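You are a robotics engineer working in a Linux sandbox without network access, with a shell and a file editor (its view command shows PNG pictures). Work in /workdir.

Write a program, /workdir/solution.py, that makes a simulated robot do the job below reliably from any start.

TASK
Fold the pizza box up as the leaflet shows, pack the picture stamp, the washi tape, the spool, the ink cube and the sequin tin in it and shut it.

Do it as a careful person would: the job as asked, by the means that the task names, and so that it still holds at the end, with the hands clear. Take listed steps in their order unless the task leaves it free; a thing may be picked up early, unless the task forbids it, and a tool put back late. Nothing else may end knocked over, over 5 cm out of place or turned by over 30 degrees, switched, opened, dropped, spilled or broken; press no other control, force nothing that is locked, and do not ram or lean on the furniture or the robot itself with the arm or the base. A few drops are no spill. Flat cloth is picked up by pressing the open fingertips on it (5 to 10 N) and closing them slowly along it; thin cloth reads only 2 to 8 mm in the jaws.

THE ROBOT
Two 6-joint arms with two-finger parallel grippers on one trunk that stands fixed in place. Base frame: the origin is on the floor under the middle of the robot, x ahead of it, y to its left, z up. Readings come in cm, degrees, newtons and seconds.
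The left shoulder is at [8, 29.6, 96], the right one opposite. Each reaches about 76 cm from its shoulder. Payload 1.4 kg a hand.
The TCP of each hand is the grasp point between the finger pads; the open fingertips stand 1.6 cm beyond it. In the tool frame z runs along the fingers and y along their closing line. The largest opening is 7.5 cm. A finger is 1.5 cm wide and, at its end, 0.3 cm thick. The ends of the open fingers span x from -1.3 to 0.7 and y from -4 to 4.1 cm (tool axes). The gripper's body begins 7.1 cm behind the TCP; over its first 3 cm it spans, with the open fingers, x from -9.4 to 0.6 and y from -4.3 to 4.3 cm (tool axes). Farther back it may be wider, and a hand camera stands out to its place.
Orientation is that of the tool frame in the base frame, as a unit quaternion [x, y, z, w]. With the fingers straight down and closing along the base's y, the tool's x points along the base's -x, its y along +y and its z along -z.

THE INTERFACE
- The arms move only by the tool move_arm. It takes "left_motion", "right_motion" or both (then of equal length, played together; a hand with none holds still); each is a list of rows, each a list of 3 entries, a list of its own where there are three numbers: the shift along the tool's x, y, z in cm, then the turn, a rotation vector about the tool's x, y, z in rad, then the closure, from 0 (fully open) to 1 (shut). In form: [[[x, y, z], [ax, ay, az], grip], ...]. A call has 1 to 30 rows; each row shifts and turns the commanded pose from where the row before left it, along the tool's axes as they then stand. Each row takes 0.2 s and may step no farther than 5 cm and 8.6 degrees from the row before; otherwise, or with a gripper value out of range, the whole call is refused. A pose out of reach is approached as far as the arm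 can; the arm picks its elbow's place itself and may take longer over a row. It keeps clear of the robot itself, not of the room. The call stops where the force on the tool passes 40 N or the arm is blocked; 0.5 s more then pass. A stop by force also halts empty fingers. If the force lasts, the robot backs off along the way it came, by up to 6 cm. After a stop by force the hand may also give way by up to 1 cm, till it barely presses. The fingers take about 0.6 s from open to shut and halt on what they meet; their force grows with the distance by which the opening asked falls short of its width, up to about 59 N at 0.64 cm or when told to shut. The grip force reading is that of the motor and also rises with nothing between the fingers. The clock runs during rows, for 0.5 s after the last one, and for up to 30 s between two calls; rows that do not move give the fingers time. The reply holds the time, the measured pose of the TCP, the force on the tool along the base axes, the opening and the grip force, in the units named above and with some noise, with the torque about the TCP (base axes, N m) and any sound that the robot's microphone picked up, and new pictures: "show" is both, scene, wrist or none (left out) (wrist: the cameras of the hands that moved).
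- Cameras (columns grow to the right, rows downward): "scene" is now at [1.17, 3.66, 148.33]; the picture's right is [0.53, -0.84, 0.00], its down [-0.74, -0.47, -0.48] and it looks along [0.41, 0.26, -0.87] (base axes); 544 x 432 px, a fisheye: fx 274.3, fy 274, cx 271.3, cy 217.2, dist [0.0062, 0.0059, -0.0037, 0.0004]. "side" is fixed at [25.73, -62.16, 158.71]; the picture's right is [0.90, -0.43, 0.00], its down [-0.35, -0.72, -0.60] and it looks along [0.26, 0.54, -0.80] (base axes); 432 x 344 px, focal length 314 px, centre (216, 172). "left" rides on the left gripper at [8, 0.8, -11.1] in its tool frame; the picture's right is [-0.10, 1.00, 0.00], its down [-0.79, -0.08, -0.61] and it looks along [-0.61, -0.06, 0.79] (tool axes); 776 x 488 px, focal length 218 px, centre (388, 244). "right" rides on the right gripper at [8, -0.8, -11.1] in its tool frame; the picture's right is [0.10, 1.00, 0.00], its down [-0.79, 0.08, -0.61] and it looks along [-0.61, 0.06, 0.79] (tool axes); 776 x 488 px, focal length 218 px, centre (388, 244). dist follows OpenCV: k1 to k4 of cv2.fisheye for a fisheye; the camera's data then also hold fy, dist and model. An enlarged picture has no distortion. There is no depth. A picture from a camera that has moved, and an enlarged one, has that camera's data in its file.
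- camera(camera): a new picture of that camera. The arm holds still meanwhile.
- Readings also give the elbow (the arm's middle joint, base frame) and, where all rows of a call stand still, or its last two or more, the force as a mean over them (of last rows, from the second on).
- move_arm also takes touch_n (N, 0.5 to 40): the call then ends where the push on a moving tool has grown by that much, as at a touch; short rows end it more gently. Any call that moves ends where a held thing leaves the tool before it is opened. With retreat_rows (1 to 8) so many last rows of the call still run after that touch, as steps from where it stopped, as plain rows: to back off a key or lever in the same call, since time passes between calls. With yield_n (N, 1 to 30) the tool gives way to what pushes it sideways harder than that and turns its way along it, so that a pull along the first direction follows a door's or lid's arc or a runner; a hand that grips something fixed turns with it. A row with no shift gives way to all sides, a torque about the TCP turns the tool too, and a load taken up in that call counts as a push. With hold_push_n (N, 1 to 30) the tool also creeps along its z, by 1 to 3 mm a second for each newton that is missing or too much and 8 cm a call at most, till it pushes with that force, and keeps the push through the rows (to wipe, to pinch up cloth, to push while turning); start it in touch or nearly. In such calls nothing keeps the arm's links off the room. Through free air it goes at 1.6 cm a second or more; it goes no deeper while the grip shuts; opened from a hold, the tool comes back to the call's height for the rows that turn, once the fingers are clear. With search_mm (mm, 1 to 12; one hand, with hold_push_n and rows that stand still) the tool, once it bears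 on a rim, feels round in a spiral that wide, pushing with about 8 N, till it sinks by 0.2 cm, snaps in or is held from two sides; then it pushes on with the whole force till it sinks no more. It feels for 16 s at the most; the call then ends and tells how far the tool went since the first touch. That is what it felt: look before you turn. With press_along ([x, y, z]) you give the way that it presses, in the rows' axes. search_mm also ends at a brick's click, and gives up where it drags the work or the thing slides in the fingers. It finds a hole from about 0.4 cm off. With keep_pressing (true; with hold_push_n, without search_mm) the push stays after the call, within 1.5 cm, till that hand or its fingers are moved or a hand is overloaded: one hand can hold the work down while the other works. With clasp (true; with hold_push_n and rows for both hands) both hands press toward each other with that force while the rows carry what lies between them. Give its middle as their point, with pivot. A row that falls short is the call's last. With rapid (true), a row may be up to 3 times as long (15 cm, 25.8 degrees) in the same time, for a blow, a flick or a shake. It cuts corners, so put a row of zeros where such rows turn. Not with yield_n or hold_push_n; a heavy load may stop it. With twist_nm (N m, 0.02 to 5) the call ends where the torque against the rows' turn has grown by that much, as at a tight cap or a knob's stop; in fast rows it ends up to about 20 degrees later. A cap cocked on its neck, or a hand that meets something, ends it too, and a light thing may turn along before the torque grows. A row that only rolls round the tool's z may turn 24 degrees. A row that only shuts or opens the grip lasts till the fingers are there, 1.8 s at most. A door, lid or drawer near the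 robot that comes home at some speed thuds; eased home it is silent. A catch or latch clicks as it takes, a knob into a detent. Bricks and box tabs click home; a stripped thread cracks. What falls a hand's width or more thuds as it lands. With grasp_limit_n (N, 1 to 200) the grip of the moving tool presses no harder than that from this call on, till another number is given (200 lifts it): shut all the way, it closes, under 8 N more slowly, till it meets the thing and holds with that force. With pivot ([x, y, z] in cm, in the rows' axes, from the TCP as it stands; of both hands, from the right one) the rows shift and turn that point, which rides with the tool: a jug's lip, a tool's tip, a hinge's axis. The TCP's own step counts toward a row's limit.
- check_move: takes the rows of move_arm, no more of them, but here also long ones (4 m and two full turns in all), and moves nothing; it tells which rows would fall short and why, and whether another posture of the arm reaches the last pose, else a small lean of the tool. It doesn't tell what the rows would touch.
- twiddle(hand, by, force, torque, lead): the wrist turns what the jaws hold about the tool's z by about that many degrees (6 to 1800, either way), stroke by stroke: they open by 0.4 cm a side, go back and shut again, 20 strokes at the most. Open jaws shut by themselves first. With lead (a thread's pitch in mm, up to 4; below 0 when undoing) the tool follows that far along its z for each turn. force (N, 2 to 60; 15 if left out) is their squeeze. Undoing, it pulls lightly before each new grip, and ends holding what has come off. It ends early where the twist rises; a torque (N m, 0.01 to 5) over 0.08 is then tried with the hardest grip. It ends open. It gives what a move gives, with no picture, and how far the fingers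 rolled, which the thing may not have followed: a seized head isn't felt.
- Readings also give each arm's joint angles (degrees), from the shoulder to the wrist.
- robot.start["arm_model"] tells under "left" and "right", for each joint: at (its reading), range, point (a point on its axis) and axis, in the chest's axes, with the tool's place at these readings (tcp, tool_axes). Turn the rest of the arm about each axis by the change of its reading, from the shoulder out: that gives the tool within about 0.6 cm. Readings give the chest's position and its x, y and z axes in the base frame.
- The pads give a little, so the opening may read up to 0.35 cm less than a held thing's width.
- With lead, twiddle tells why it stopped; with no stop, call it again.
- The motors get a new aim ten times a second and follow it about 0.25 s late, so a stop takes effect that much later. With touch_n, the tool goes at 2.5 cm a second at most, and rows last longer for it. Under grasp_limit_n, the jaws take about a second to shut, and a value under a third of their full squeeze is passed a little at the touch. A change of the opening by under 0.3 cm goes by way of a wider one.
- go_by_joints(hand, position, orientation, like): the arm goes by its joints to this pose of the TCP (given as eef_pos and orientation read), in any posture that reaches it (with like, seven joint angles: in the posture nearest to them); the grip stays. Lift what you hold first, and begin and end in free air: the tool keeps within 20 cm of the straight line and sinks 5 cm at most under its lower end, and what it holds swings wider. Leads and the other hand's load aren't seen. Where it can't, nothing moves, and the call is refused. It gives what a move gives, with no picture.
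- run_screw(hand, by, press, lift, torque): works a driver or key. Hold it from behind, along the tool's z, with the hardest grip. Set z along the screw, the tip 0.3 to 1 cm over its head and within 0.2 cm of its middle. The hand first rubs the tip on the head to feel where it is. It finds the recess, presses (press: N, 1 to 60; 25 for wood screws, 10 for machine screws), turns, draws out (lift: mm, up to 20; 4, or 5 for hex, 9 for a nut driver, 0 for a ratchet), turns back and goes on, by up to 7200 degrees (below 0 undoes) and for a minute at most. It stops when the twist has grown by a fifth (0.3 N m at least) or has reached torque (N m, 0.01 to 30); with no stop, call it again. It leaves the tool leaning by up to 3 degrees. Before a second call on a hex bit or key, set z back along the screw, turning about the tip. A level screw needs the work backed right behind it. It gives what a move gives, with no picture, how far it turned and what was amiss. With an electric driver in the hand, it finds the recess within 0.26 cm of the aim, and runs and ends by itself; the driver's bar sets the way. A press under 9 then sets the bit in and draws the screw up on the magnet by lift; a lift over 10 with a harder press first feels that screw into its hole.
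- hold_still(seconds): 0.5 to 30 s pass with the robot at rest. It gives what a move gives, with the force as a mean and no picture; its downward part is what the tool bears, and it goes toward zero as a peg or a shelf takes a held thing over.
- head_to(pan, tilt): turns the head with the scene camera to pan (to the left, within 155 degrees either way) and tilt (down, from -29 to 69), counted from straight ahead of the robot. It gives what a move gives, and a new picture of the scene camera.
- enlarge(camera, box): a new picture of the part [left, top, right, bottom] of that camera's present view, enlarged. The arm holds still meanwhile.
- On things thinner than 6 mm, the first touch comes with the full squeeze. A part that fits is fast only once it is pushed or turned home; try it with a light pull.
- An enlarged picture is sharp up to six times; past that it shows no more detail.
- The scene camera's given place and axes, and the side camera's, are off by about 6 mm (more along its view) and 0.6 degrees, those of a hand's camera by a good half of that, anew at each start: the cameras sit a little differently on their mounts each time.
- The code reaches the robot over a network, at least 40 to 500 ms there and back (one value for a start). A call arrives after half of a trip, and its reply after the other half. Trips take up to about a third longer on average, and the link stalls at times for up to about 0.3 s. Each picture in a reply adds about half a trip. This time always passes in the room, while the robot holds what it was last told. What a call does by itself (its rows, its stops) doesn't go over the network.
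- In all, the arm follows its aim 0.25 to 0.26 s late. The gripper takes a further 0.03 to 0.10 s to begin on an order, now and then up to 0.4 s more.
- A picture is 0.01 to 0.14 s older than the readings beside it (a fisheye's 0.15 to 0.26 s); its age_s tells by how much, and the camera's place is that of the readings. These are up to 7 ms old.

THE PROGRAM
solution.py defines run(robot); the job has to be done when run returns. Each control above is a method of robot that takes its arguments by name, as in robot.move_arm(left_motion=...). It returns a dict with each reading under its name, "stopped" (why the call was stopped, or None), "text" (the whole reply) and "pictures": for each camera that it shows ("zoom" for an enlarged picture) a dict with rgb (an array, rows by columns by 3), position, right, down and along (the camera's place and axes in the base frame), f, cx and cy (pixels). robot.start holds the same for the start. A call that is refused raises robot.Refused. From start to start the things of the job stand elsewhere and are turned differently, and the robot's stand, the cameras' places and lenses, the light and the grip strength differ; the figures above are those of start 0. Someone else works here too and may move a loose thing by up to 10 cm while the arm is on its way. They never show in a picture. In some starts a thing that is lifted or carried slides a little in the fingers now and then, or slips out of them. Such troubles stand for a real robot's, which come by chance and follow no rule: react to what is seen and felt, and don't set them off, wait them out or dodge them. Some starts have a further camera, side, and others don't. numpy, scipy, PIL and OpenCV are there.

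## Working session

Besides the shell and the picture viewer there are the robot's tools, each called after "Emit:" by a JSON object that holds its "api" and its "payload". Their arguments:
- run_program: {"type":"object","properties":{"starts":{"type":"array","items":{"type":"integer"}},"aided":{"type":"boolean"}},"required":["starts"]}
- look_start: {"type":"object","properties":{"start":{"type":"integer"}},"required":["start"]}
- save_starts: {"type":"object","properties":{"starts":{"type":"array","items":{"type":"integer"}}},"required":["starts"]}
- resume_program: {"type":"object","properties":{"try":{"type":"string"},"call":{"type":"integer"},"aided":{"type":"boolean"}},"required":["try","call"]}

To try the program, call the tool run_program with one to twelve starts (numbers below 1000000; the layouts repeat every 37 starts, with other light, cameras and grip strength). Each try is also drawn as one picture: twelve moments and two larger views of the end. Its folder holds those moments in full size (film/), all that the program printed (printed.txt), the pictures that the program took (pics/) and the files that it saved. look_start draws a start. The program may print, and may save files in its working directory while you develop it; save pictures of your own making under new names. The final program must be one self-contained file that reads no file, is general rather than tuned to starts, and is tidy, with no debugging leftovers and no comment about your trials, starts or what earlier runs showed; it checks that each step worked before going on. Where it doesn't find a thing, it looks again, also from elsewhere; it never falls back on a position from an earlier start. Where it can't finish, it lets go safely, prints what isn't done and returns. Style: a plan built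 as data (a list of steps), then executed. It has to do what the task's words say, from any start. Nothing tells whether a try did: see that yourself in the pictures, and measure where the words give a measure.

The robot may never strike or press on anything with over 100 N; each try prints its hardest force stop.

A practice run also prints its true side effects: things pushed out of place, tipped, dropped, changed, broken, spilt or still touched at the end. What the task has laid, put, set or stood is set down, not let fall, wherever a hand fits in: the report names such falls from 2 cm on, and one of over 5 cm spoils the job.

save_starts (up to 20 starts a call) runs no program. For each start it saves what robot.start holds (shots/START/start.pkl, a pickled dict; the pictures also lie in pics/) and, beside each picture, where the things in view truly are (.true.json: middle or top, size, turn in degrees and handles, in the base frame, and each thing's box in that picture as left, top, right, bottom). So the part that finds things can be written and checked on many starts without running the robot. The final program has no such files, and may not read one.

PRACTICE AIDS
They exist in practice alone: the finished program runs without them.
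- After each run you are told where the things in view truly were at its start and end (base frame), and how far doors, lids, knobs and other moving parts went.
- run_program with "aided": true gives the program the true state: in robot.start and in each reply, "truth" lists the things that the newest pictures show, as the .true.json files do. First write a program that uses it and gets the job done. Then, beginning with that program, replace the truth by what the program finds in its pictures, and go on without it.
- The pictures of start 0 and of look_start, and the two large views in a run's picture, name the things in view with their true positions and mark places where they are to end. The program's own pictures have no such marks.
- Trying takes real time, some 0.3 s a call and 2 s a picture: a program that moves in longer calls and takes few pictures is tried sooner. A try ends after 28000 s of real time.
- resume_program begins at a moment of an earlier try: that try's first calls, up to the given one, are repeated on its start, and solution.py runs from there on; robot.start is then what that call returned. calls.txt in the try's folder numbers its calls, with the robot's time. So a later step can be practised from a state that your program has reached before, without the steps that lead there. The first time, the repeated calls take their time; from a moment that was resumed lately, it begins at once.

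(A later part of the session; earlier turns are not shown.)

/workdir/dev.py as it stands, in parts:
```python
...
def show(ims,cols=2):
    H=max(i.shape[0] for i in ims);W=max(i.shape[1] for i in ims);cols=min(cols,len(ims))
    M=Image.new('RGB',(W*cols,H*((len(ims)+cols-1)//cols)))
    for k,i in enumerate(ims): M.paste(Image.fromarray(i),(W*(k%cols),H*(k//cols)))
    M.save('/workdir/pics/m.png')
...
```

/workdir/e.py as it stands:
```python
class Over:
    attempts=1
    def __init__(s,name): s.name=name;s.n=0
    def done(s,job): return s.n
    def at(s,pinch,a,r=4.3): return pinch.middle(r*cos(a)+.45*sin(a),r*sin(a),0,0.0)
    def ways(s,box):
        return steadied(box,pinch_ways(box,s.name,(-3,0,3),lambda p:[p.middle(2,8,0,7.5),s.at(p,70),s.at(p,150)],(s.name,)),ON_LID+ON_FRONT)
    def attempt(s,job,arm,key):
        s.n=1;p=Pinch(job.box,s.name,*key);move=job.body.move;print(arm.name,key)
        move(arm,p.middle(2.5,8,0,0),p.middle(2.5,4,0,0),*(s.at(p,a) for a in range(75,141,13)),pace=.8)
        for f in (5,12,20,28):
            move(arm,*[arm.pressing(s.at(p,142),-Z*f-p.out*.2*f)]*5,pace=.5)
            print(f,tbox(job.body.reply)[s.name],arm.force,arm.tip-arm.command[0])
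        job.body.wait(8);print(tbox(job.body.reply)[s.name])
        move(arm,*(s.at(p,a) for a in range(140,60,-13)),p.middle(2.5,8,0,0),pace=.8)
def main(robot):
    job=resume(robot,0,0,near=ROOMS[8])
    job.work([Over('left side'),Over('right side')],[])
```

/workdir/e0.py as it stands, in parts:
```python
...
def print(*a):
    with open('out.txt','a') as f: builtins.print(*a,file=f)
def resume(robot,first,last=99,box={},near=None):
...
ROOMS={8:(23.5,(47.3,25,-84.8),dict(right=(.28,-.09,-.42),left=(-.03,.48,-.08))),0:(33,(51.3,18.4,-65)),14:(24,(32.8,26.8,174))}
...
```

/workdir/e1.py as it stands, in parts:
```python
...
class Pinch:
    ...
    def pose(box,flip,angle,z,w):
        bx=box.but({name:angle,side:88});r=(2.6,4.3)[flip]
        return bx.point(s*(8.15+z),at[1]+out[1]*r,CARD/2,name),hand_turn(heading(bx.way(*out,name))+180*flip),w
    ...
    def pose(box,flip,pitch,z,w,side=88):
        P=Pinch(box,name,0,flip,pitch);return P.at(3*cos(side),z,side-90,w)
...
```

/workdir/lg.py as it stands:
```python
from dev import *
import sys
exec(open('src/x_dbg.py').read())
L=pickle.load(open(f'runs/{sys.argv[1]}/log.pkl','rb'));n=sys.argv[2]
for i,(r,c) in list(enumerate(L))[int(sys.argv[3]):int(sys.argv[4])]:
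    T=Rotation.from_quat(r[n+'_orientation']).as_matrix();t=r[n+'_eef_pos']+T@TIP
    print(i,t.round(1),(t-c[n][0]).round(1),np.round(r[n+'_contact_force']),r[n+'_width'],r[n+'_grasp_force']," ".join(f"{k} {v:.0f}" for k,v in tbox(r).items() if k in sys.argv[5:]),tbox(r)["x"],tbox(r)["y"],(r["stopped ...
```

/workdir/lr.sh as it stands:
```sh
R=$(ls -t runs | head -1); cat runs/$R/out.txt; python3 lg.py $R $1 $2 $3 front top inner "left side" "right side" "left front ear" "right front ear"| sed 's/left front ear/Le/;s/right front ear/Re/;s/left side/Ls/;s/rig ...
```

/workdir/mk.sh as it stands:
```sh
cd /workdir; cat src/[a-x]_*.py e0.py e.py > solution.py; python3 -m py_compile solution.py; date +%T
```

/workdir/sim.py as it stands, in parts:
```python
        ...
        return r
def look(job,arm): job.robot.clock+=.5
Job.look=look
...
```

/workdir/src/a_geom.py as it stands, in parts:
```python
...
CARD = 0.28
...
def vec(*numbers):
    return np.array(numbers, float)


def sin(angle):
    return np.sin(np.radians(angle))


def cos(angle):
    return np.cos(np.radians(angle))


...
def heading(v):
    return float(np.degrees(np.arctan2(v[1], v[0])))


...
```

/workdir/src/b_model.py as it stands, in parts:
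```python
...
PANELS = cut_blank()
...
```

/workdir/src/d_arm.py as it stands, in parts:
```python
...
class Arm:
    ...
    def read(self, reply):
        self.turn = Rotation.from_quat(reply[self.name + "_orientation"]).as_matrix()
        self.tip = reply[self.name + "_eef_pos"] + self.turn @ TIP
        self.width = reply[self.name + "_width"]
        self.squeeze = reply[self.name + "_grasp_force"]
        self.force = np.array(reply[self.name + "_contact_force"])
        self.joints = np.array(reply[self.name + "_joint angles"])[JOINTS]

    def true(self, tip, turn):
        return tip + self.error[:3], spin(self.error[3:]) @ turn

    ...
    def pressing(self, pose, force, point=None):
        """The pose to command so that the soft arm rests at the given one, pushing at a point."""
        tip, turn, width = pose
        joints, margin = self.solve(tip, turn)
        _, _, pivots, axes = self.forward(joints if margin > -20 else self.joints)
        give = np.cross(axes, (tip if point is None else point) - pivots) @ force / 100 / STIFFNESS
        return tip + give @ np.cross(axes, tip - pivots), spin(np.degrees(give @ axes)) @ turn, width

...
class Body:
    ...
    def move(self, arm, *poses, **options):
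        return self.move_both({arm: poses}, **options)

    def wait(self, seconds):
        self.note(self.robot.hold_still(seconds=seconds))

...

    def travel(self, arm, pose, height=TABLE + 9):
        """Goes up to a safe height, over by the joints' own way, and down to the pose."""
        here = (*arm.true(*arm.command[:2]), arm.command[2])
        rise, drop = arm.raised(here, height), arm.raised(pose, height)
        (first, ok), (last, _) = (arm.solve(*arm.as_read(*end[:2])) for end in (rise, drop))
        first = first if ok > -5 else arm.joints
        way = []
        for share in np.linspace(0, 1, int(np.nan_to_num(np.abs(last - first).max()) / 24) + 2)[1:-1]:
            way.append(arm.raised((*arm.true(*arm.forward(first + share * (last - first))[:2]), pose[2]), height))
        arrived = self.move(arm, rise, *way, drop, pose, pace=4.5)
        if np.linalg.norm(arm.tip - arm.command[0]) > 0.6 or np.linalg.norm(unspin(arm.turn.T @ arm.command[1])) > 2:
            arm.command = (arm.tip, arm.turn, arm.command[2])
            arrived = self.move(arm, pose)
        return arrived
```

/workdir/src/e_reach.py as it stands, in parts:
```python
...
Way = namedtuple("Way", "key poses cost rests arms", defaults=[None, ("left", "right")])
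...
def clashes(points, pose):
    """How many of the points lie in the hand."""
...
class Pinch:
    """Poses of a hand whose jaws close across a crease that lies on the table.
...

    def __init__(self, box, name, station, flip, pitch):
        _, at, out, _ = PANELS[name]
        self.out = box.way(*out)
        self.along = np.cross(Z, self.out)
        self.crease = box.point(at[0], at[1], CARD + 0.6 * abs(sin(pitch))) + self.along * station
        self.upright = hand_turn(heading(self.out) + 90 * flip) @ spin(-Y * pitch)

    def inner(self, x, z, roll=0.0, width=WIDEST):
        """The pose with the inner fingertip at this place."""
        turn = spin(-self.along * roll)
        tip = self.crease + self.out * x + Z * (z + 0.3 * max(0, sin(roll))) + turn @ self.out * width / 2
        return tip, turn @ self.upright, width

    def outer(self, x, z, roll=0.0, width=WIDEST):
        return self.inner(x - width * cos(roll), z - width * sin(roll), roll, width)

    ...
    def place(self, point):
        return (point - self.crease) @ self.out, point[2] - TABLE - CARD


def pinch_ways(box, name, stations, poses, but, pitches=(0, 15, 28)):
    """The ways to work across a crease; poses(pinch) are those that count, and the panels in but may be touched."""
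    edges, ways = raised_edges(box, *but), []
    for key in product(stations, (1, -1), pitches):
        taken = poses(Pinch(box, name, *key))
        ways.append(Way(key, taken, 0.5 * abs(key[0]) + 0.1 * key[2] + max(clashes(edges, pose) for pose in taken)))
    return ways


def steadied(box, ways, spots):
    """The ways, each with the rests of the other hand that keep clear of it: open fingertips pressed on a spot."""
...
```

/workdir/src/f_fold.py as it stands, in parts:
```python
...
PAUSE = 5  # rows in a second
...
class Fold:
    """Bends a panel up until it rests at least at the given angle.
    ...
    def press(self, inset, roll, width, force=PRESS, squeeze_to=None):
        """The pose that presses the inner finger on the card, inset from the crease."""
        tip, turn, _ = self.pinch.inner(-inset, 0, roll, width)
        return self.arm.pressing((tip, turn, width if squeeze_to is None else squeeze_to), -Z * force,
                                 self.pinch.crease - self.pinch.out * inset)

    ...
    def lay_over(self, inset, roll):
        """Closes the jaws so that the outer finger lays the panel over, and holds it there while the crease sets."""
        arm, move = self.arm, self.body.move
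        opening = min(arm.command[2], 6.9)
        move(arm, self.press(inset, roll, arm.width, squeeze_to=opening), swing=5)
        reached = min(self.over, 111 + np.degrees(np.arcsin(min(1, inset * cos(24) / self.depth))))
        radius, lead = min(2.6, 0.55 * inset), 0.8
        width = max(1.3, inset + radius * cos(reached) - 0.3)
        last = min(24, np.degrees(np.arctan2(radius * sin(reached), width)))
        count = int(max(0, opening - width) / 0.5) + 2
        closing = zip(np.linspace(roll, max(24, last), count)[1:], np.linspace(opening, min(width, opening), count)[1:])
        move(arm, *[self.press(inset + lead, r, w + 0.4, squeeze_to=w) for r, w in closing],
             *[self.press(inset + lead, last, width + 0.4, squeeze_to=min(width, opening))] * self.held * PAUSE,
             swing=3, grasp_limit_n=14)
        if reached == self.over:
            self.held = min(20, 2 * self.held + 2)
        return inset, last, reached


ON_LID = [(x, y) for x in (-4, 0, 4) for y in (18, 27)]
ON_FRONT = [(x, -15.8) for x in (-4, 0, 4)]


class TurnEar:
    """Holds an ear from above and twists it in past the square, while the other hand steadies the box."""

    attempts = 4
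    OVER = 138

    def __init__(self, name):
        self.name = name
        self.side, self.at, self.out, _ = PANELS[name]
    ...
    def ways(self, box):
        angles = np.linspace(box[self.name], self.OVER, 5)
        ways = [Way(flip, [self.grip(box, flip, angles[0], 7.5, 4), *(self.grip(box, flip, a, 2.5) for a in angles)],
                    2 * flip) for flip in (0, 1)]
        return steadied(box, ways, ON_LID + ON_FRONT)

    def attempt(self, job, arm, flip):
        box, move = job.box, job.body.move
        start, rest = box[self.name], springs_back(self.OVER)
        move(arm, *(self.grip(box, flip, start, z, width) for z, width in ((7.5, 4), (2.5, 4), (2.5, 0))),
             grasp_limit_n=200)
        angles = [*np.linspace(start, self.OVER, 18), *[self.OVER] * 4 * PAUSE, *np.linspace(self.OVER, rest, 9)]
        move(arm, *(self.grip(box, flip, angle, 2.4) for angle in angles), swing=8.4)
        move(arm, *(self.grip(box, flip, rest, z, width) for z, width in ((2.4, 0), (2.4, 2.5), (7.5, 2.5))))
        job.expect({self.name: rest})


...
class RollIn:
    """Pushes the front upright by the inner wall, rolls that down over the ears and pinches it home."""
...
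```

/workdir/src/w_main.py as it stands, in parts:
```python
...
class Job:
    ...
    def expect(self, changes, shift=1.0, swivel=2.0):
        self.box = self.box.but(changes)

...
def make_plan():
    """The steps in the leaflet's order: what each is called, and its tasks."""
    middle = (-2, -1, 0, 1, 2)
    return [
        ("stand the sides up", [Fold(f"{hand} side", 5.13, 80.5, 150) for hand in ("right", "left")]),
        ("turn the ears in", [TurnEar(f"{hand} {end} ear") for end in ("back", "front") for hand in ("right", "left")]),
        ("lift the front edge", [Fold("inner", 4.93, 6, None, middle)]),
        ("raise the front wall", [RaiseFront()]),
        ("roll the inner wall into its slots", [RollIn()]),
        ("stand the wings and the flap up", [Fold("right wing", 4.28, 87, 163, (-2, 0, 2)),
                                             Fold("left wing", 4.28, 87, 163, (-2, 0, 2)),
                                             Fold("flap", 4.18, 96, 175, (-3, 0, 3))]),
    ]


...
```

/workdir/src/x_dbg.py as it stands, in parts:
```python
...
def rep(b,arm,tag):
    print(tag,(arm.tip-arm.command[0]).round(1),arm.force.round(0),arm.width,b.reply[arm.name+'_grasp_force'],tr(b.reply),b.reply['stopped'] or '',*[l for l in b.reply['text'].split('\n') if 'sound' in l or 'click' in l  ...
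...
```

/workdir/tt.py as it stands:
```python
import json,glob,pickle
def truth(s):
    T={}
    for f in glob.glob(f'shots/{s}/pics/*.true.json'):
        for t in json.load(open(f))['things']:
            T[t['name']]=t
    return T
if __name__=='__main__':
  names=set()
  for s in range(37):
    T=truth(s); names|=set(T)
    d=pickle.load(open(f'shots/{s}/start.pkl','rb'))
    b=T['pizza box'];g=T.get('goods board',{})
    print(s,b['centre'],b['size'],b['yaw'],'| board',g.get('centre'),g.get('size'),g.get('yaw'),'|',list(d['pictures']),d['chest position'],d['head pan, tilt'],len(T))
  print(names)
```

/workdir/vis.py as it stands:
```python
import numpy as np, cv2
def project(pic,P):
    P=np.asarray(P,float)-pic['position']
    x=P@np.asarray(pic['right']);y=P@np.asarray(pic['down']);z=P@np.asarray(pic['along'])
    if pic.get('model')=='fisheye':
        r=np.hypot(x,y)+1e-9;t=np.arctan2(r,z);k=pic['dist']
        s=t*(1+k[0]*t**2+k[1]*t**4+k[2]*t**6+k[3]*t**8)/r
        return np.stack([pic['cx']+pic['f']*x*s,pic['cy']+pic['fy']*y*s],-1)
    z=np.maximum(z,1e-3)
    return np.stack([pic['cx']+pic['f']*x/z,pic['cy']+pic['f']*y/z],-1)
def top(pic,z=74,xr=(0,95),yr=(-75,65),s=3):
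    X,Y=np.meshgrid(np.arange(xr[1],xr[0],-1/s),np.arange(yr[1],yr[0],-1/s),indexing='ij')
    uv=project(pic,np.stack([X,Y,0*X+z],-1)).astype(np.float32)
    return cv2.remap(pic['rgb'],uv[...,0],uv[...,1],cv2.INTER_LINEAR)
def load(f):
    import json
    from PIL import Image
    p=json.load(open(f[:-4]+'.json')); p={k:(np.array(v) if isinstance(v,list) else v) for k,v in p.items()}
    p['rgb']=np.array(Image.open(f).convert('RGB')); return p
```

```bash
cd /workdir && sh lr.sh left 0 0
```

```text
 L0 c4/2 t230 l m0.8 x 38.8 y -10.9 yaw 180 Rside 80 Lside 81
right (-3, 1, 0)
5 96.1 [ 5.6 -0.1 10.1] [ 2.36 -0.04  0.94]
12 96.3 [ 2.5 -1.1 17.4] [ 3.06 -0.17  1.36]
20 97.2 [ 3.6 -0.9 19.1] [ 3.77 -0.36  1.51]
28 97.5 [ 6.3 -0.7 19.7] [ 4.68 -0.42  1.57]
97.5
 L2 c16/12 t266 r m0.9 x 39.7 y -11.4 Rside 77
right (3, -1, 15)
5 111.0 [-4.5  0.1 12.4] [-1.34 -0.11  0.56]
12 113.0 [-0.5 -0.2 15.9] [-1.4   0.02  0.7 ]
20 116.9 [-1.5  0.4 21.4] [-1.35  0.13  0.79]
28 120.0 [-2.4  0.1 25.3] [-1.37  0.25  0.91]
120.2
 L5 c32/25 t308 r m0.8 Rside 81
```

```bash
cd /workdir && ls runs/049_start8/film; python3 lg.py 049_start8 right 0 30 "left side" "right side" top inner | cut -c1-150; python3 - <<'E'
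from dev import *
fs=sorted(glob.glob('runs/049_start8/film/*'))
ims=[np.array(Image.open(f).convert('RGB')) for f in fs];print(ims[0].shape)
show([cv2.resize(i[120:330,150:430],None,fx=1.6,fy=1.6) for i in ims[3:12]],3)
E
```

```text
00_217s.png
01_220s.png
02_220s.png
03_232s.png
04_246s.png
05_246s.png
06_264s.png
07_264s.png
08_280s.png
09_301s.png
10_301s.png
11_308s.png
0 [ 32.1 -42.   97. ] [0.1 0.  0. ] [ 2. -2.  1.] 7.53 0.1 top 0 inner 0 right side 80 left side 81 38.8 -10.9 
1 [ 32.1 -42.   97. ] [0.1 0.  0. ] [ 1. -1.  1.] 7.53 0.1 top -0 inner -0 right side 80 left side 81 38.8 -10.9 
2 [ 32.1 -42.   97. ] [0.1 0.  0. ] [ 2. -1.  1.] 7.53 0.1 top -0 inner 0 right side 80 left side 81 38.8 -10.8 
3 [ 48.9 -13.8  82.4] [-0.   0.1  0.1] [-5. -2. -1.] 7.53 0.1 top -0 inner 0 right side 80 left side 81 38.8 -10.8 
4 [ 45.3 -13.9  77.2] [1.2 0.1 0.4] [4. 1. 2.] 0.66 7.0 top -0 inner 0 right side 80 left side 108 38.8 -10.9 
5 [ 45.8 -14.   77.2] [ 2.4 -0.   0.9] [ 6. -0. 10.] 0.27 16.9 top -0 inner 0 right side 80 left side 96 38.6 -10.8 
6 [ 45.6 -14.   77. ] [ 3.1 -0.2  1.4] [ 2. -1. 17.] 0.28 17.7 top -0 inner 0 right side 80 left side 96 38.6 -10.8 
7 [ 45.4 -14.1  76.5] [ 3.8 -0.4  1.5] [ 4. -1. 19.] 0.31 15.1 top -0 inner 0 right side 80 left side 97 38.6 -10.8 
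8 [ 45.4 -14.   75.9] [ 4.7 -0.4  1.6] [ 6. -1. 20.] 0.28 15.7 top -0 inner 0 right side 80 left side 98 38.6 -10.8 
9 [ 45.4 -14.   75.8] [ 4.7 -0.4  1.5] [ 7. -1. 20.] 0.28 15.9 top -0 inner 0 right side 80 left side 98 38.6 -10.8 
10 [ 48.1 -12.9  81.7] [-1.5  1.1 -0.4] [-12.   0.  -7.] 0.26 14.3 top 12 inner 6 right side 77 left side 84 39.7 -10.7 
11 [ 48.9 -13.9  82.2] [-0.2  0.1  0.1] [ 5.  2. -1.] 7.49 0.1 top 0 inner 1 right side 77 left side 81 39.7 -11.4 
12 [ 32.1 -42.1  97. ] [-0.   0.   0.1] [ 2. -1.  1.] 7.49 0.1 top 0 inner 1 right side 77 left side 81 39.7 -11.4 
13 [ 32.1 -42.1  97. ] [0.  0.  0.1] [ 2. -1.  0.] 7.49 0.1 top 0 inner 1 right side 77 left side 81 39.7 -11.4 
14 [ 32.1 -42.1  97. ] [0.  0.  0.1] [ 1. -1.  1.] 7.49 0.0 top 0 inner 1 right side 77 left side 81 39.7 -11.4 
15 [ 32.1 -42.1  97. ] [-0.   0.   0.1] [1. 0. 1.] 7.49 0.1 top 0 inner 1 right side 77 left side 81 39.7 -11.4 
16 [ 29.4 -14.3  82.8] [-0.2  0.2  0.4] [-0.  1.  2.] 7.49 0.0 top 0 inner 1 right side 77 left side 81 39.7 -11.4 
17 [ 33.1 -14.6  77.6] [-1.2 -0.2  0.3] [1. 0. 4.] 0.66 13.5 top -0 inner 1 right side 110 left side 81 39.8 -11.4 
18 [ 33.1 -14.7  77.5] [-1.3 -0.1  0.6] [-4.  0. 12.] 0.65 12.5 top -0 inner 1 right side 111 left side 81 39.8 -11.4 
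19 [ 33.2 -14.7  77.4] [-1.4  0.   0.7] [-0. -0. 16.] 0.7 15.8 top -0 inner 1 right side 113 left side 81 39.8 -11.4 
20 [ 33.5 -14.7  77.2] [-1.3  0.1  0.8] [-2.  0. 21.] 0.77 21.8 top -0 inner 1 right side 117 left side 81 39.8 -11.4 
21 [ 33.7 -14.8  77. ] [-1.4  0.3  0.9] [-2.  0. 25.] 0.91 26.6 top -0 inner 1 right side 120 left side 81 39.8 -11.4 
22 [ 33.7 -14.8  77. ] [-1.3  0.3  0.9] [-2. -0. 25.] 0.91 27.2 top -0 inner 1 right side 120 left side 81 39.8 -11.4 
23 [ 30.8 -12.9  82.9] [2.  1.5 0.4] [ 5.  4. -8.] 0.27 16.6 top 14 inner 4 right side 82 left side 80 39.8 -10.9 
24 [ 29.3 -14.3  82.8] [0.  0.2 0.3] [-0. -0. -2.] 7.52 0.0 top 0 inner 0 right side 81 left side 80 39.8 -11.6 
(400, 640, 3)
```

View /workdir/pics/m.png

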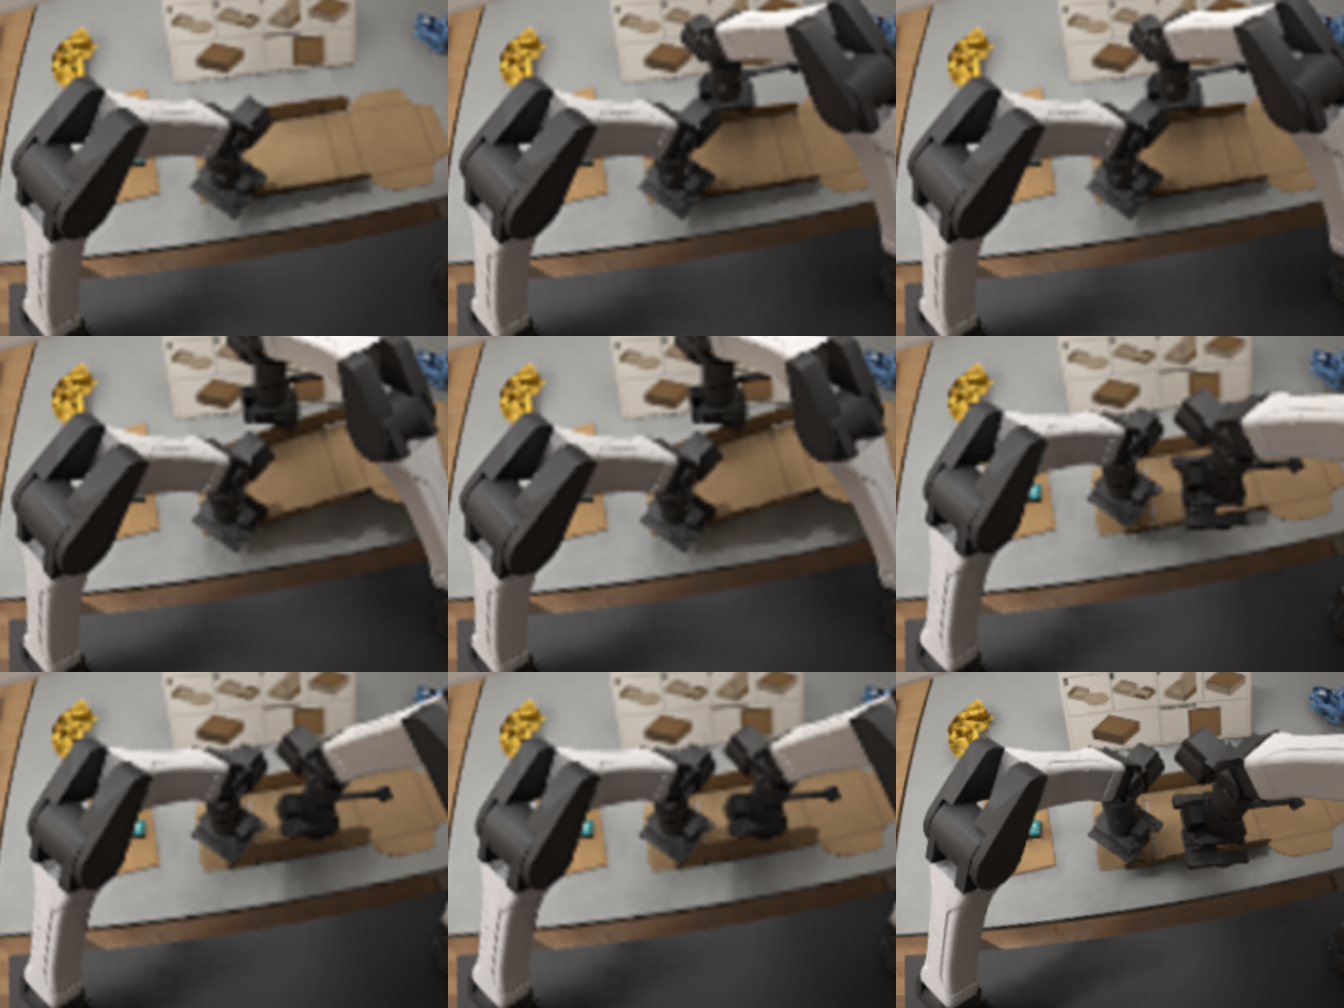

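```bash
cd /workdir && sed -i 's/        move(arm,p.middle(2.5,8,0,0),p.middle(2.5,4,0,0)/        move(arm,*[p.middle(2.5,8,0,0)]*6,grasp_limit_n=200);move(arm,p.middle(2.5,4,0,0)/' e.py && sh mk.sh
```

```text
16:12:42
```

Emit:
{"api": "resume_program", "payload": {"try": "036_start8", "call": 100, "aided": true}}

```text
start 8: the program ran to its end; ended at 309 s after 34 calls; force stops 0; side effects: swap box front is still touched; swap box roll is still touched; swap box inner is still touched; picture: runs/050_start8/film.png
truly, at the start (base frame, cm): pizza box middle [39.3, -10.4, 74.1], turned 179.0 degrees; picture stamp middle [46.9, 28.5, 75.9], turned -79.0 degrees; pizza box inside top [39.3, -10.6, 74.3], turned 179.0 degrees; washi tape middle [56.1, 29.5, 75.7], turned -85.0 degrees; spool middle [52.2, 21.7, 76.3], turned -85.0 degrees; ink cube middle [42.6, 20.6, 75.8], turned -94.0 degrees; sequin tin middle [37.8, 27.6, 75.9], turned -85.0 degrees; pizza box right side middle [28.6, -10.2, 74.1], turned to -0.0 degrees (shut 90.0, open 0.0); pizza box right front ear middle [28.9, 1.1, 74.1], turned to -0.0 degrees (shut 90.0, open 0.0); pizza box front wall middle [39.6, 0.8, 74.1], turned to -0.0 degrees (shut 90.0, open 0.0); pizza box wall top middle [39.6, 3.7, 74.1], turned to -0.0 degrees (shut 90.0, open 0.0); pizza box right back ear middle [28.4, -21.4, 74.1], turned to 0.0 degrees (shut 90.0, open 0.0); pizza box inner wall middle [39.7, 6.6, 74.1], turned to -0.0 degrees (shut 90.0, open 0.0); pizza box back wall middle [39.1, -21.6, 74.1], turned to -0.0 degrees (shut 90.0, open 0.0); pizza box left side middle [50.0, -10.6, 74.1], turned to -0.0 degrees (shut 90.0, open 0.0); pizza box left front ear middle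 [50.3, 0.6, 74.1], turned to -0.0 degrees (shut 90.0, open 0.0)
truly, at the end (base frame, cm): pizza box middle [38.9, -10.9, 74.2], turned 180.0 degrees; picture stamp middle [46.9, 28.5, 75.9], turned -79.0 degrees; pizza box inside top [38.8, -11.0, 74.3], turned 180.0 degrees; washi tape middle [56.1, 29.5, 75.7], turned -85.0 degrees; spool middle [52.2, 21.7, 76.3], turned -85.0 degrees; ink cube middle [42.6, 20.6, 75.8], turned -94.0 degrees; sequin tin middle [37.8, 27.6, 75.9], turned -85.0 degrees; pizza box inner wall middle [38.9, 6.1, 74.2], turned to 0.3 degrees (shut 90.0, open 0.0); pizza box wall top middle [38.9, 3.3, 74.1], turned to -0.0 degrees (shut 90.0, open 0.0); pizza box front wall middle [38.9, 0.4, 74.1], turned to 0.0 degrees (shut 90.0, open 0.0); pizza box right side middle [30.3, -10.8, 76.7], turned to 80.9 degrees (shut 90.0, open 0.0); pizza box right front ear middle [30.3, 0.4, 76.7], turned to -1.2 degrees (shut 90.0, open 0.0); pizza box left front ear middle [47.8, 0.3, 76.7], turned to -13.1 degrees (shut 90.0, open 0.0); pizza box right back ear middle [30.2, -22.0, 76.7], turned to -1.1 degrees (shut 90.0, open 0.0); pizza box back wall middle [38.8, -22.1, 74.2], turned to -0.2 degrees (shut 90.0, open 0.0); pizza box left side middle [47.1, -10.9, 76.7], turned to 88.4 degrees (shut 90.0, open 0.0)
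truly, parts that move: pizza box right side turns from 90 (shut) to 0 (open) degrees: -0 at the start, -0 to 135.2 on the way, 80.9 at the end; pizza box right front ear turns from 90 (shut) to 0 (open) degrees: -0 at the start, -1.2 to -0 on the way, -1.2 at the end; pizza box front wall turns from 90 (shut) to 0 (open) degrees: -0 at the start, -0.1 to 0.3 on the way, 0 at the end; pizza box wall top turns from 90 (shut) to 0 (open) degrees: -0 at the start, -0.1 to -0 on the way, -0 at the end; pizza box right back ear turns from 90 (shut) to 0 (open) degrees: 0 at the start, -1.1 to 0 on the way, -1.1 at the end; pizza box inner wall turns from 90 (shut) to 0 (open) degrees: -0 at the start, -0.1 to 0.3 on the way, 0.3 at the end; pizza box back wall turns from 90 (shut) to 0 (open) degrees: -0 at the start, -0.2 to 0.1 on the way, -0.2 at the end; pizza box left side turns from 90 (shut) to 0 (open) degrees: -0 at the start, -0 to 148.8 on the way, 88.4 at the end
```

```bash
cd /workdir && sh lr.sh left 0 0
```

```text
 L0 c4/2 t230 l m0.8 x 38.8 y -10.9 yaw 180 Rside 80 Lside 81
right (-3, 1, 0)
5 129.7 [ 2.2 -0.6  2.7] [1.23 0.19 0.36]
12 135.5 [ 0.4 -1.2  3.4] [1.91 0.23 0.52]
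20 140.3 [4.9 0.7 9.6] [2.57 0.11 0.91]
28 144.5 [ 4.5 -0.5 18.3] [ 3.08 -0.09  1.23]
148.8
 L2 c17/13 t266 r m0.9 Lside 88 Lfear -13 Lbear -13
right (3, -1, 15)
5 128.2 [-3.8  0.7  1.5] [-0.91 -0.    0.34]
12 132.0 [-3.   0.9  2.9] [-0.97 -0.02  0.24]
20 134.5 [-1.9  0.5  3. ] [-1.26 -0.04  0.22]
28 135.2 [-1.4  1.2  3.4] [-1.67 -0.1   0.2 ]
135.2
```

```bash
cd /workdir && python3 - <<'E'
s=open('src/f_fold.py').read()
a=s.index("        last = min(24, np.degrees(np.arctan2(radius");b=s.index("ON_LID =")
s=s[:a]+'''        count = int(max(0, opening - width) / 0.5) + 2
        closing = zip(np.linspace(roll, 24, count)[1:], np.linspace(opening, min(width, opening), count)[1:])
        closing = [self.press(inset + lead, r, w + 0.4, squeeze_to=w) for r, w in closing]
        move(arm, *closing, *closing[-1:] * PAUSE, swing=3, grasp_limit_n=14)
        if reached < self.over:
            self.body.wait(6)
            return inset, 24, reached
        width = arm.width
        roll = min(24, np.degrees(np.arcsin(min(1, inset * sin(reached) / width))) + reached - 180)
        print('   lay',round(inset,1),width,round(roll))
        tip, turn, _ = self.pinch.inner(-inset - lead, 0, roll, width)
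        move(arm, *[arm.pressing((tip, turn, width - 0.4), -Z * 25, tip + self.pinch.out * width / 2)] * PAUSE, swing=3)
        rep(self.body,arm,'   ')
        self.body.wait(self.held)
        rep(self.body,arm,'   ')
        self.held = min(20, 2 * self.held + 2)
        return inset, roll, reached


'''+s[b:]
open('src/f_fold.py','w').write(s)
E
python3 - <<'E'
import numpy as np
# geometry: wall at slope a from the floor, inner tip at distance d from the hinge, outer tip on wall at distance w
for d in (5.6,):
  for w in (3.2,3.6,4.0):
    for a in (40,30):
      g=np.degrees(np.arcsin(min(1,d*np.sin(np.radians(a))/w)));print(d,w,a,'roll',round(g-a,1),'r',round(w*np.sin(np.radians(g-a))/np.sin(np.radians(a)),2))
E
cat runs/036_start8/out.txt | head -22
```

```text
5.6 3.2 40 roll 50.0 r 3.81
5.6 3.2 30 roll 31.0 r 3.3
5.6 3.6 40 roll 49.2 r 4.24
5.6 3.6 30 roll 21.1 r 2.59
5.6 4.0 40 roll 24.1 r 2.55
5.6 4.0 30 roll 14.4 r 1.99cat: runs/036_start8/out.txt: No such file or directory
```

```bash
cd /workdir && python3 - <<'E'
s=open('src/f_fold.py').read()
a=s.index("        width = arm.width\n        roll = min(24");b=s.index("        rep(self.body,arm,'   ')")
s=s[:a]+'''        print('   lay',round(inset,1),arm.width)
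        rep(self.body,arm,'   ')
        span = vec(inset + radius * cos(reached), radius * sin(reached))
        roll, width = heading(span) - 2, np.linalg.norm(span)
        tip, turn, _ = self.pinch.inner(-inset - lead / 2, 0, roll, width)
        move(arm, *[arm.pressing((tip, turn, width - 0.25), -Z * 26, tip + self.pinch.out * width / 2)] * PAUSE, swing=3,
             grasp_limit_n=22)
'''+s[b:]
open('src/f_fold.py','w').write(s)
s=open('src/w_main.py').read()
s=s.replace("5.13, 80.5, 150","5.13, 86, 151")
open('src/w_main.py','w').write(s)
s=open('src/f_fold.py').read()
s=s.replace("angles = np.linspace(box[self.name], self.OVER, 5)","angles = np.linspace(max(-4, box[self.name]), self.OVER, 5)").replace("start, rest = box[self.name], springs","start, rest = max(-4, box[self.name]), springs")
open('src/f_fold.py','w').write(s)
E
cat > e.py <<'E'
def main(robot):
    Fold.attempts=3
    job=resume(robot,0,1,near=ROOMS[8])
E
sh mk.sh
```

```text
16:17:50
```

Emit:
{"api": "resume_program", "payload": {"try": "036_start8", "call": 100, "aided": true}}

```text
start 8: the program ran to its end; ended at 317 s after 31 calls; force stops 0; side effects: none; picture: runs/051_start8/film.png
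truly, at the start (base frame, cm): pizza box middle [39.3, -10.4, 74.1], turned 179.0 degrees; picture stamp middle [46.9, 28.5, 75.9], turned -79.0 degrees; pizza box inside top [39.3, -10.6, 74.3], turned 179.0 degrees; washi tape middle [56.1, 29.5, 75.7], turned -85.0 degrees; spool middle [52.2, 21.7, 76.3], turned -85.0 degrees; ink cube middle [42.6, 20.6, 75.8], turned -94.0 degrees; sequin tin middle [37.8, 27.6, 75.9], turned -85.0 degrees; pizza box right side middle [28.6, -10.2, 74.1], turned to -0.0 degrees (shut 90.0, open 0.0); pizza box right front ear middle [28.9, 1.1, 74.1], turned to -0.0 degrees (shut 90.0, open 0.0); pizza box front wall middle [39.6, 0.8, 74.1], turned to -0.0 degrees (shut 90.0, open 0.0); pizza box wall top middle [39.6, 3.7, 74.1], turned to -0.0 degrees (shut 90.0, open 0.0); pizza box right back ear middle [28.4, -21.4, 74.1], turned to 0.0 degrees (shut 90.0, open 0.0); pizza box inner wall middle [39.7, 6.6, 74.1], turned to -0.0 degrees (shut 90.0, open 0.0); pizza box back wall middle [39.1, -21.6, 74.1], turned to -0.0 degrees (shut 90.0, open 0.0); pizza box left side middle [50.0, -10.6, 74.1], turned to -0.0 degrees (shut 90.0, open 0.0); pizza box left front ear middle [50.3, 0.6, 74.1], turned to -0.0 degrees (shut 90.0, open 0.0)
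truly, at the end (base frame, cm): pizza box middle [38.9, -11.0, 74.1], turned 180.0 degrees; picture stamp middle [46.9, 28.5, 75.9], turned -79.0 degrees; pizza box inside top [38.9, -11.1, 74.3], turned 180.0 degrees; washi tape middle [56.1, 29.5, 75.7], turned -85.0 degrees; spool middle [52.2, 21.7, 76.3], turned -85.0 degrees; ink cube middle [42.6, 20.6, 75.8], turned -94.0 degrees; sequin tin middle [37.8, 27.6, 75.9], turned -85.0 degrees; pizza box right side middle [30.4, -10.9, 76.7], turned to 81.1 degrees (shut 90.0, open 0.0); pizza box right front ear middle [30.4, 0.3, 76.7], turned to -1.0 degrees (shut 90.0, open 0.0); pizza box right back ear middle [30.3, -22.1, 76.7], turned to -1.0 degrees (shut 90.0, open 0.0); pizza box front wall middle [39.0, 0.3, 74.2], turned to 0.5 degrees (shut 90.0, open 0.0); pizza box back wall middle [38.9, -22.2, 74.1], turned to -0.0 degrees (shut 90.0, open 0.0); pizza box left side middle [47.5, -11.0, 76.7], turned to 80.5 degrees (shut 90.0, open 0.0); pizza box wall top middle [39.0, 3.1, 74.2], turned to -0.1 degrees (shut 90.0, open 0.0); pizza box left front ear middle [47.6, 0.2, 76.7], turned to -0.8 degrees (shut 90.0, open 0.0); pizza box left back ear middle [47.5, -22.2, 76.7], turned to -0.8 degrees (shut 90.0, open 0.0)
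truly, parts that move: pizza box right side turns from 90 (shut) to 0 (open) degrees: -0 at the start, -0 to 137.2 on the way, 81.1 at the end; pizza box right front ear turns from 90 (shut) to 0 (open) degrees: -0 at the start, -5.3 to -0 on the way, -1 at the end; pizza box front wall turns from 90 (shut) to 0 (open) degrees: -0 at the start, -0 to 0.6 on the way, 0.5 at the end; pizza box wall top turns from 90 (shut) to 0 (open) degrees: -0 at the start, -0.1 to -0 on the way, -0.1 at the end; pizza box right back ear turns from 90 (shut) to 0 (open) degrees: 0 at the start, -5.3 to 0 on the way, -1 at the end; pizza box inner wall turns from 90 (shut) to 0 (open) degrees: -0 at the start, -0.1 to -0 on the way, -0.1 at the end; pizza box back wall turns from 90 (shut) to 0 (open) degrees: -0 at the start, -0 to 0.2 on the way, -0 at the end; pizza box left side turns from 90 (shut) to 0 (open) degrees: -0 at the start, -0 to 80.7 on the way, 80.5 at the end
```

```bash
cd /workdir && sh lr.sh left 0 0
```

```text
 L0 c4/2 t224 r m0.9 x 38.8 y -10.9 yaw 180 Rside 80 Lside 81
   lay 5.6 3.11
    [-3.2 -0.9  2.5] [ 1.  4. 16.] 3.11 4.0 38.7,-10.8,180; Lside 81; Rbear -4; Rfear -4; Rside 137 
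    [-3.6 -1.1  2.4] [ 0.  2. 22.] 3.38 0.1 38.7,-10.8,180; Lside 81; Rside 134 
    [-3.6 -1.1  2.4] [ 0.  2. 22.] 3.38 0.1 38.8,-10.9,180; Lside 81; Rside 134 
   lay 5.6 3.2
    [-3.1 -0.9  2.5] [-2.  1. 17.] 3.2 3.5 38.8,-10.9,180; Lside 80; Rbear -5; Rfear -5; Rside 137 
    [-3.6 -1.1  2.4] [-2.  2. 21.] 3.42 4.5 38.8,-10.9,180; Lside 80; Rside 135 
    [-3.5 -1.1  2.4] [-2.  1. 20.] 3.41 3.3 38.8,-10.9,180; Lside 80; Rbear -2; Rfear -2; Rside 135 
   lay 5.6 3.07
    [-3.2 -0.9  2.5] [-2. -0. 14.] 3.07 4.1 38.8,-10.9,180; Lside 80; Rbear -3; Rfear -3; Rside 136 
    [-3.7 -1.1  2.4] [-3. -1. 20.] 3.3 0.6 38.8,-10.9,180; Lside 80; Rside 134 
    [-3.6 -1.1  2.4] [-3.  1. 20.] 3.3 0.0 38.8,-10.9,180; Lside 80; Rside 134 
TROUBLE the right side did not come right in 3 attempts
```

```bash
cd /workdir && python3 lg.py 051_start8 right 1 9 "right side" | cut -c1-150; python3 - <<'E'
from dev import *
D=pickle.load(open('runs/051_start8/data.pkl','rb'));print(D[0]['error'],D[0]['joints'],D[0]['turn'])
L=pickle.load(open('runs/051_start8/log.pkl','rb'))
for r,c in L[2:9]:
    T=Rotation.from_quat(r['right_orientation']).as_matrix();print(T[:,1],c['right'][1][:,1],c['right'][0])
E
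```

```text
1 [ 32.7 -10.8  81.3] [-0.1  0.1 -0. ] [ 2.  2. -2.] 7.53 0.0 right side 80 38.8 -10.9 
2 [ 32.4 -10.9  81.4] [-0.1  0.1  0.1] [ 2.  2. -1.] 7.53 0.0 right side 80 38.8 -10.9 
3 [ 31.6 -10.8  74.9] [-0.3 -0.5  1.2] [-2.  1. 22.] 7.44 0.1 right side 80 38.8 -10.9 
4 [ 31.9 -10.8  75.5] [-1.1 -0.7  1.7] [-0.  0. 18.] 7.0 0.0 right side 82 38.8 -10.8 
5 [ 33.5 -10.8  75.2] [-3.2 -0.9  2.5] [ 1.  4. 16.] 3.11 4.0 right side 137 38.7 -10.8 
6 [ 33.3 -10.8  74.9] [-3.6 -1.1  2.4] [ 0.  2. 22.] 3.38 0.1 right side 134 38.7 -10.8 
7 [ 33.3 -10.8  74.9] [-3.6 -1.1  2.4] [ 0.  2. 22.] 3.38 0.1 right side 134 38.8 -10.9 
8 [ 32.1 -10.9  75.4] [-0.1  0.1  0.2] [ 3.  1. -1.] 7.5 0.0 right side 81 38.8 -10.9 
[ 0.32  0.1   0.05 -1.19 -1.49  1.28] [ 41.3  26.6 107.3  46.1  89.5 -49.1] [[ 0.01 -1.   -0.01]
 [-1.   -0.01  0.01]
 [-0.01  0.01 -1.  ]]
[-1.    0.02  0.02] [-1.    0.02  0.03] [ 32.49 -11.    81.28]
[-0.97  0.02  0.25] [-0.97 -0.    0.25] [ 31.91 -10.29  73.68]
[-0.93  0.01  0.38] [-0.94 -0.02  0.35] [ 33.07 -10.06  73.81]
[-0.87  0.02  0.49] [-0.93 -0.04  0.37] [36.72 -9.94 72.68]
[-0.92  0.03  0.4 ] [-0.97 -0.03  0.26] [36.91 -9.77 72.5 ]
[-0.92  0.03  0.4 ] [-0.97 -0.03  0.26] [36.91 -9.77 72.5 ]
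[-1.    0.02  0.03] [-1.    0.02  0.03] [ 32.21 -11.    75.23]
```

```bash
cd /workdir && python3 - <<'E'
s=open('src/f_fold.py').read()
a=s.index("        span = vec(inset + radius");b=s.index("        rep(self.body,arm,'   ')\n        self.body.wait")
s=s[:a]+'''        inset = arm.width / 2 * cos(27) - self.pinch.place(arm.true(arm.tip, arm.turn)[0])[0]
        span = vec(inset + radius * cos(reached), radius * sin(reached))
        roll, width = min(heading(span), 24) - 6, np.linalg.norm(span)
        print('   ',inset,roll,width)
        tip, turn, _ = self.pinch.inner(-inset - 2 * lead, 0, roll, width)
        move(arm, *[arm.pressing((tip, turn, width - 0.3), -Z * 30, tip + self.pinch.out * width / 2)] * PAUSE, swing=3,
             grasp_limit_n=22)
'''+s[b:]
open('src/f_fold.py','w').write(s)
E
sh mk.sh
```

```text
16:22:27
```

Emit:
{"api": "resume_program", "payload": {"try": "036_start8", "call": 100, "aided": true}}

```text
start 8: the program ran to its end; ended at 316 s after 31 calls; force stops 0; side effects: none; picture: runs/052_start8/film.png
truly, at the start (base frame, cm): pizza box middle [39.3, -10.4, 74.1], turned 179.0 degrees; picture stamp middle [46.9, 28.5, 75.9], turned -79.0 degrees; pizza box inside top [39.3, -10.6, 74.3], turned 179.0 degrees; washi tape middle [56.1, 29.5, 75.7], turned -85.0 degrees; spool middle [52.2, 21.7, 76.3], turned -85.0 degrees; ink cube middle [42.6, 20.6, 75.8], turned -94.0 degrees; sequin tin middle [37.8, 27.6, 75.9], turned -85.0 degrees; pizza box right side middle [28.6, -10.2, 74.1], turned to -0.0 degrees (shut 90.0, open 0.0); pizza box right front ear middle [28.9, 1.1, 74.1], turned to -0.0 degrees (shut 90.0, open 0.0); pizza box front wall middle [39.6, 0.8, 74.1], turned to -0.0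 degrees (shut 90.0, open 0.0); pizza box wall top middle [39.6, 3.7, 74.1], turned to -0.0 degrees (shut 90.0, open 0.0); pizza box right back ear middle [28.4, -21.4, 74.1], turned to 0.0 degrees (shut 90.0, open 0.0); pizza box inner wall middle [39.7, 6.6, 74.1], turned to -0.0 degrees (shut 90.0, open 0.0); pizza box back wall middle [39.1, -21.6, 74.1], turned to -0.0 degrees (shut 90.0, open 0.0); pizza box left side middle [50.0, -10.6, 74.1], turned to -0.0 degrees (shut 90.0, open 0.0); pizza box left front ear middle [50.3, 0.6, 74.1], turned to -0.0 degrees (shut 90.0, open 0.0)
truly, at the end (base frame, cm): pizza box middle [39.0, -11.0, 74.1], turned 180.0 degrees; picture stamp middle [46.9, 28.5, 75.9], turned -79.0 degrees; pizza box inside top [39.0, -11.2, 74.3], turned 180.0 degrees; washi tape middle [56.1, 29.5, 75.7], turned -85.0 degrees; spool middle [52.2, 21.7, 76.3], turned -85.0 degrees; ink cube middle [42.6, 20.6, 75.8], turned -94.0 degrees; sequin tin middle [37.8, 27.6, 75.9], turned -85.0 degrees; pizza box right side middle [30.5, -10.9, 76.7], turned to 82.3 degrees (shut 90.0, open 0.0); pizza box right front ear middle [30.6, 0.3, 76.7], turned to -0.0 degrees (shut 90.0, open 0.0); pizza box right back ear middle [30.4, -22.1, 76.7], turned to -0.0 degrees (shut 90.0, open 0.0); pizza box front wall middle [39.0, 0.2, 74.2], turned to 0.2 degrees (shut 90.0, open 0.0); pizza box back wall middle [38.9, -22.2, 74.1], turned to 0.0 degrees (shut 90.0, open 0.0); pizza box left side middle [47.5, -11.0, 76.7], turned to 80.4 degrees (shut 90.0, open 0.0); pizza box wall top middle [39.1, 3.1, 74.2], turned to -0.1 degrees (shut 90.0, open 0.0); pizza box left front ear middle [47.7, 0.2, 76.7], turned to -0.8 degrees (shut 90.0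, open 0.0); pizza box left back ear middle [47.5, -22.2, 76.7], turned to -0.8 degrees (shut 90.0, open 0.0)
truly, parts that move: pizza box right side turns from 90 (shut) to 0 (open) degrees: -0 at the start, -0 to 138.8 on the way, 82.3 at the end; pizza box right front ear turns from 90 (shut) to 0 (open) degrees: -0 at the start, -8.8 to 0.2 on the way, -0 at the end; pizza box front wall turns from 90 (shut) to 0 (open) degrees: -0 at the start, -0 to 0.6 on the way, 0.2 at the end; pizza box wall top turns from 90 (shut) to 0 (open) degrees: -0 at the start, -0.1 to -0 on the way, -0.1 at the end; pizza box right back ear turns from 90 (shut) to 0 (open) degrees: 0 at the start, -8.8 to 0.2 on the way, -0 at the end; pizza box inner wall turns from 90 (shut) to 0 (open) degrees: -0 at the start, -0.1 to -0 on the way, -0.1 at the end; pizza box back wall turns from 90 (shut) to 0 (open) degrees: -0 at the start, -0 to 0.2 on the way, 0 at the end; pizza box left side turns from 90 (shut) to 0 (open) degrees: -0 at the start, -0 to 80.7 on the way, 80.4 at the end
```

```bash
cd /workdir && sh lr.sh left 0 0
```

```text
 L0 c4/2 t224 r m0.9 x 38.8 y -10.9 yaw 180 Rside 80 Lside 81
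   lay 5.6 3.08
    [-3.2 -0.9  2.5] [-4.  1. 16.] 3.08 3.9 38.7,-10.8,180; Lside 81; Rbear -4; Rfear -4; Rside 136 
    4.594966287921862 18 2.641156040077681
    [-4.6 -1.3  2.7] [-2.  1. 22.] 2.4 6.1 38.7,-10.8,180; Lside 81; Rbear -7; Rfear -7; Rside 138 
    [-4.6 -1.3  2.7] [-1.  1. 23.] 2.4 5.0 38.8,-10.9,180; Lside 81; Rbear -8; Rfear -8; Rside 138 
 L1 c13/10 t248 r m0.9 Rside 82
   lay 5.6 3.17
    [-3.1 -1.   2.5] [ 2.  3. 18.] 3.17 3.9 38.8,-10.9,180; Lside 80; Rbear -5; Rfear -5; Rside 137 
    4.668118944319875 18 2.7056652774611556
    [-4.7 -1.4  2.8] [-4. -1. 21.] 2.47 5.4 38.8,-10.9,180; Lside 80; Rbear -9; Rfear -9; Rside 139 
    [-4.7 -1.4  2.8] [-3.  0. 21.] 2.47 5.7 38.9,-10.9,180; Lside 80; Rbear -9; Rfear -9; Rside 139 
   lay 5.6 3.11
    [-3.2 -1.   2.5] [-1.  0. 15.] 3.11 3.5 38.8,-10.9,180; Lside 80; Rbear -4; Rfear -4; Rside 136 
    4.569805714335615 18 2.619073340302338
    [-4.7 -1.4  2.8] [-0.  2. 21.] 2.42 5.7 38.8,-10.9,180; Lside 80; Rbear -8; Rfear -8; Rside 138 
    [-4.7 -1.4  2.8] [-1.  1. 22.] 2.42 5.3 38.9,-11.0,180; Lside 80; Rbear -8; Rfear -8; Rside 138 
TROUBLE the right side did not come right in 3 attempts
```

```bash
cd /workdir && python3 - <<'E'
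s=open('src/f_fold.py').read()
a=s.index("        count = int(max(0, opening - width) / 0.5) + 2");b=s.index("ON_LID =")
s=s[:a]+'''        last = min(24, np.degrees(np.arctan2(radius * sin(reached), width)))
        count = int(max(0, opening - width) / 0.5) + 2
        closing = zip(np.linspace(roll, 24, count)[1:], np.linspace(opening, min(width, opening), count)[1:])
        move(arm, *[self.press(inset + lead, r, w + 0.4, squeeze_to=w) for r, w in closing],
             *[self.press(inset + lead, last, width + 0.4, squeeze_to=min(width, opening))] * self.held * PAUSE,
             swing=3, grasp_limit_n=14)
        if reached == self.over:
            self.held = min(20, 2 * self.held + 2)
        return inset, last, reached


'''+s[b:]
s=s.replace('''class TurnEar:''','''class PressSide:
    """Presses a raised side far over by its edge, so that it springs back to upright and no farther."""

    attempts = 4

    def __init__(self, name):
        self.name, self.over = name, 150

    def done(self, job):
        return job.box[self.name] >= 86

    @staticmethod
    def on_arc(pinch, angle, radius=4.2):
        return pinch.outer(radius * cos(angle) + CARD / 2, radius * sin(angle), pinch.roll, 3.5)

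    def ways(self, box):
        def poses(pinch):
            return [pinch.outer(3, 8, pinch.roll), *(self.on_arc(pinch, angle) for angle in (55, self.over))]
        ways = pinch_ways(box, self.name, (-3, 0, 3), poses, (self.name,), rolls=(0, 18))
        return steadied(box, ways, ON_LID + ON_FRONT)

    def attempt(self, job, arm, key):
        body, pinch, start = job.body, Pinch(job.box, self.name, *key), job.box[self.name] - 18
        beside = self.on_arc(pinch, start)
        body.move(arm, (beside[0] + 3 * Z, *beside[1:]), beside, grasp_limit_n=200)
        body.move(arm, *(self.on_arc(pinch, angle) for angle in np.linspace(start, 140, 9)), pace=0.8)
        body.bear_down(arm, self.on_arc(pinch, self.over), 24)
        rep(body,arm,'   ')
        body.wait(10)
        rep(body,arm,'   ')
        body.move(arm, *(self.on_arc(pinch, angle) for angle in np.linspace(self.over, 72, 7)), pace=0.8)
        job.expect({self.name: 88})
        self.over += 3


class TurnEar:''')
open('src/f_fold.py','w').write(s)
s=open('src/e_reach.py').read()
s=s.replace("def __init__(self, box, name, station, flip, pitch):\n        _, at, out, _ = PANELS[name]\n","def __init__(self, box, name, station, flip, pitch, roll):\n        _, at, out, _ = PANELS[name]\n        self.roll = roll\n")
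s=s.replace("but, pitches=(0, 15, 28)):","but, pitches=(0, 15, 28), rolls=(0,)):").replace("product(stations, (1, -1), pitches):","product(stations, (1, -1), pitches, rolls):")
s=s.replace("ways.append(Way(key, taken, 0.5 * abs(key[0]) + 0.1 * key[2] + max(clashes(edges, pose) for pose in taken)))","cost = 0.5 * abs(key[0]) + 0.1 * (key[2] + abs(key[3]))\n        ways.append(Way(key, taken, cost + max(clashes(edges, pose) for pose in taken)))")
open('src/e_reach.py','w').write(s)
s=open('src/d_arm.py').read()
s=s.replace('''    def travel(self''','''    def bear_down(self, arm, pose, most):
        """Aims beyond a pose until the soft arm has got there or pushes with the given force."""
        aim = pose[0]
        for _ in range(8):
            moved = self.move(arm, (aim, *pose[1:]), pace=0.4)
            short = pose[0] - arm.true(arm.tip, arm.turn)[0]
            if not moved or arm.force[2] > most or short[2] > -0.12:
                return
            aim = aim + short.clip(-0.8, 0.8)

    def travel(self''')
open('src/d_arm.py','w').write(s)
s=open('src/w_main.py').read()
s=s.replace('''5.13, 86, 151) for hand in ("right", "left")]),''','''5.13, 62, 140) for hand in ("right", "left")]),
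        ("crease the sides", [PressSide(f"{hand} side") for hand in ("right", "left")]),''')
open('src/w_main.py','w').write(s)
s=open('sim.py').read()
s=s.replace("def look(job,arm)","Fake.hold_still=lambda s,seconds:s.r\ndef look(job,arm)").replace("V=len","G['rep']=lambda *a:0\nV=len")
open('sim.py','w').write(s)
E
cat > e.py <<'E'
def main(robot):
    RollIn.attempts=3
    job=resume(robot,1,6,near=ROOMS[8])
E
python3 sim.py 8 14; sh mk.sh
```

```text
8 cpu 13 clock 614 bad 0 ||lclc||||lc|
14 cpu 11 clock 587 bad 0 ||lc|||||
16:27:37
```

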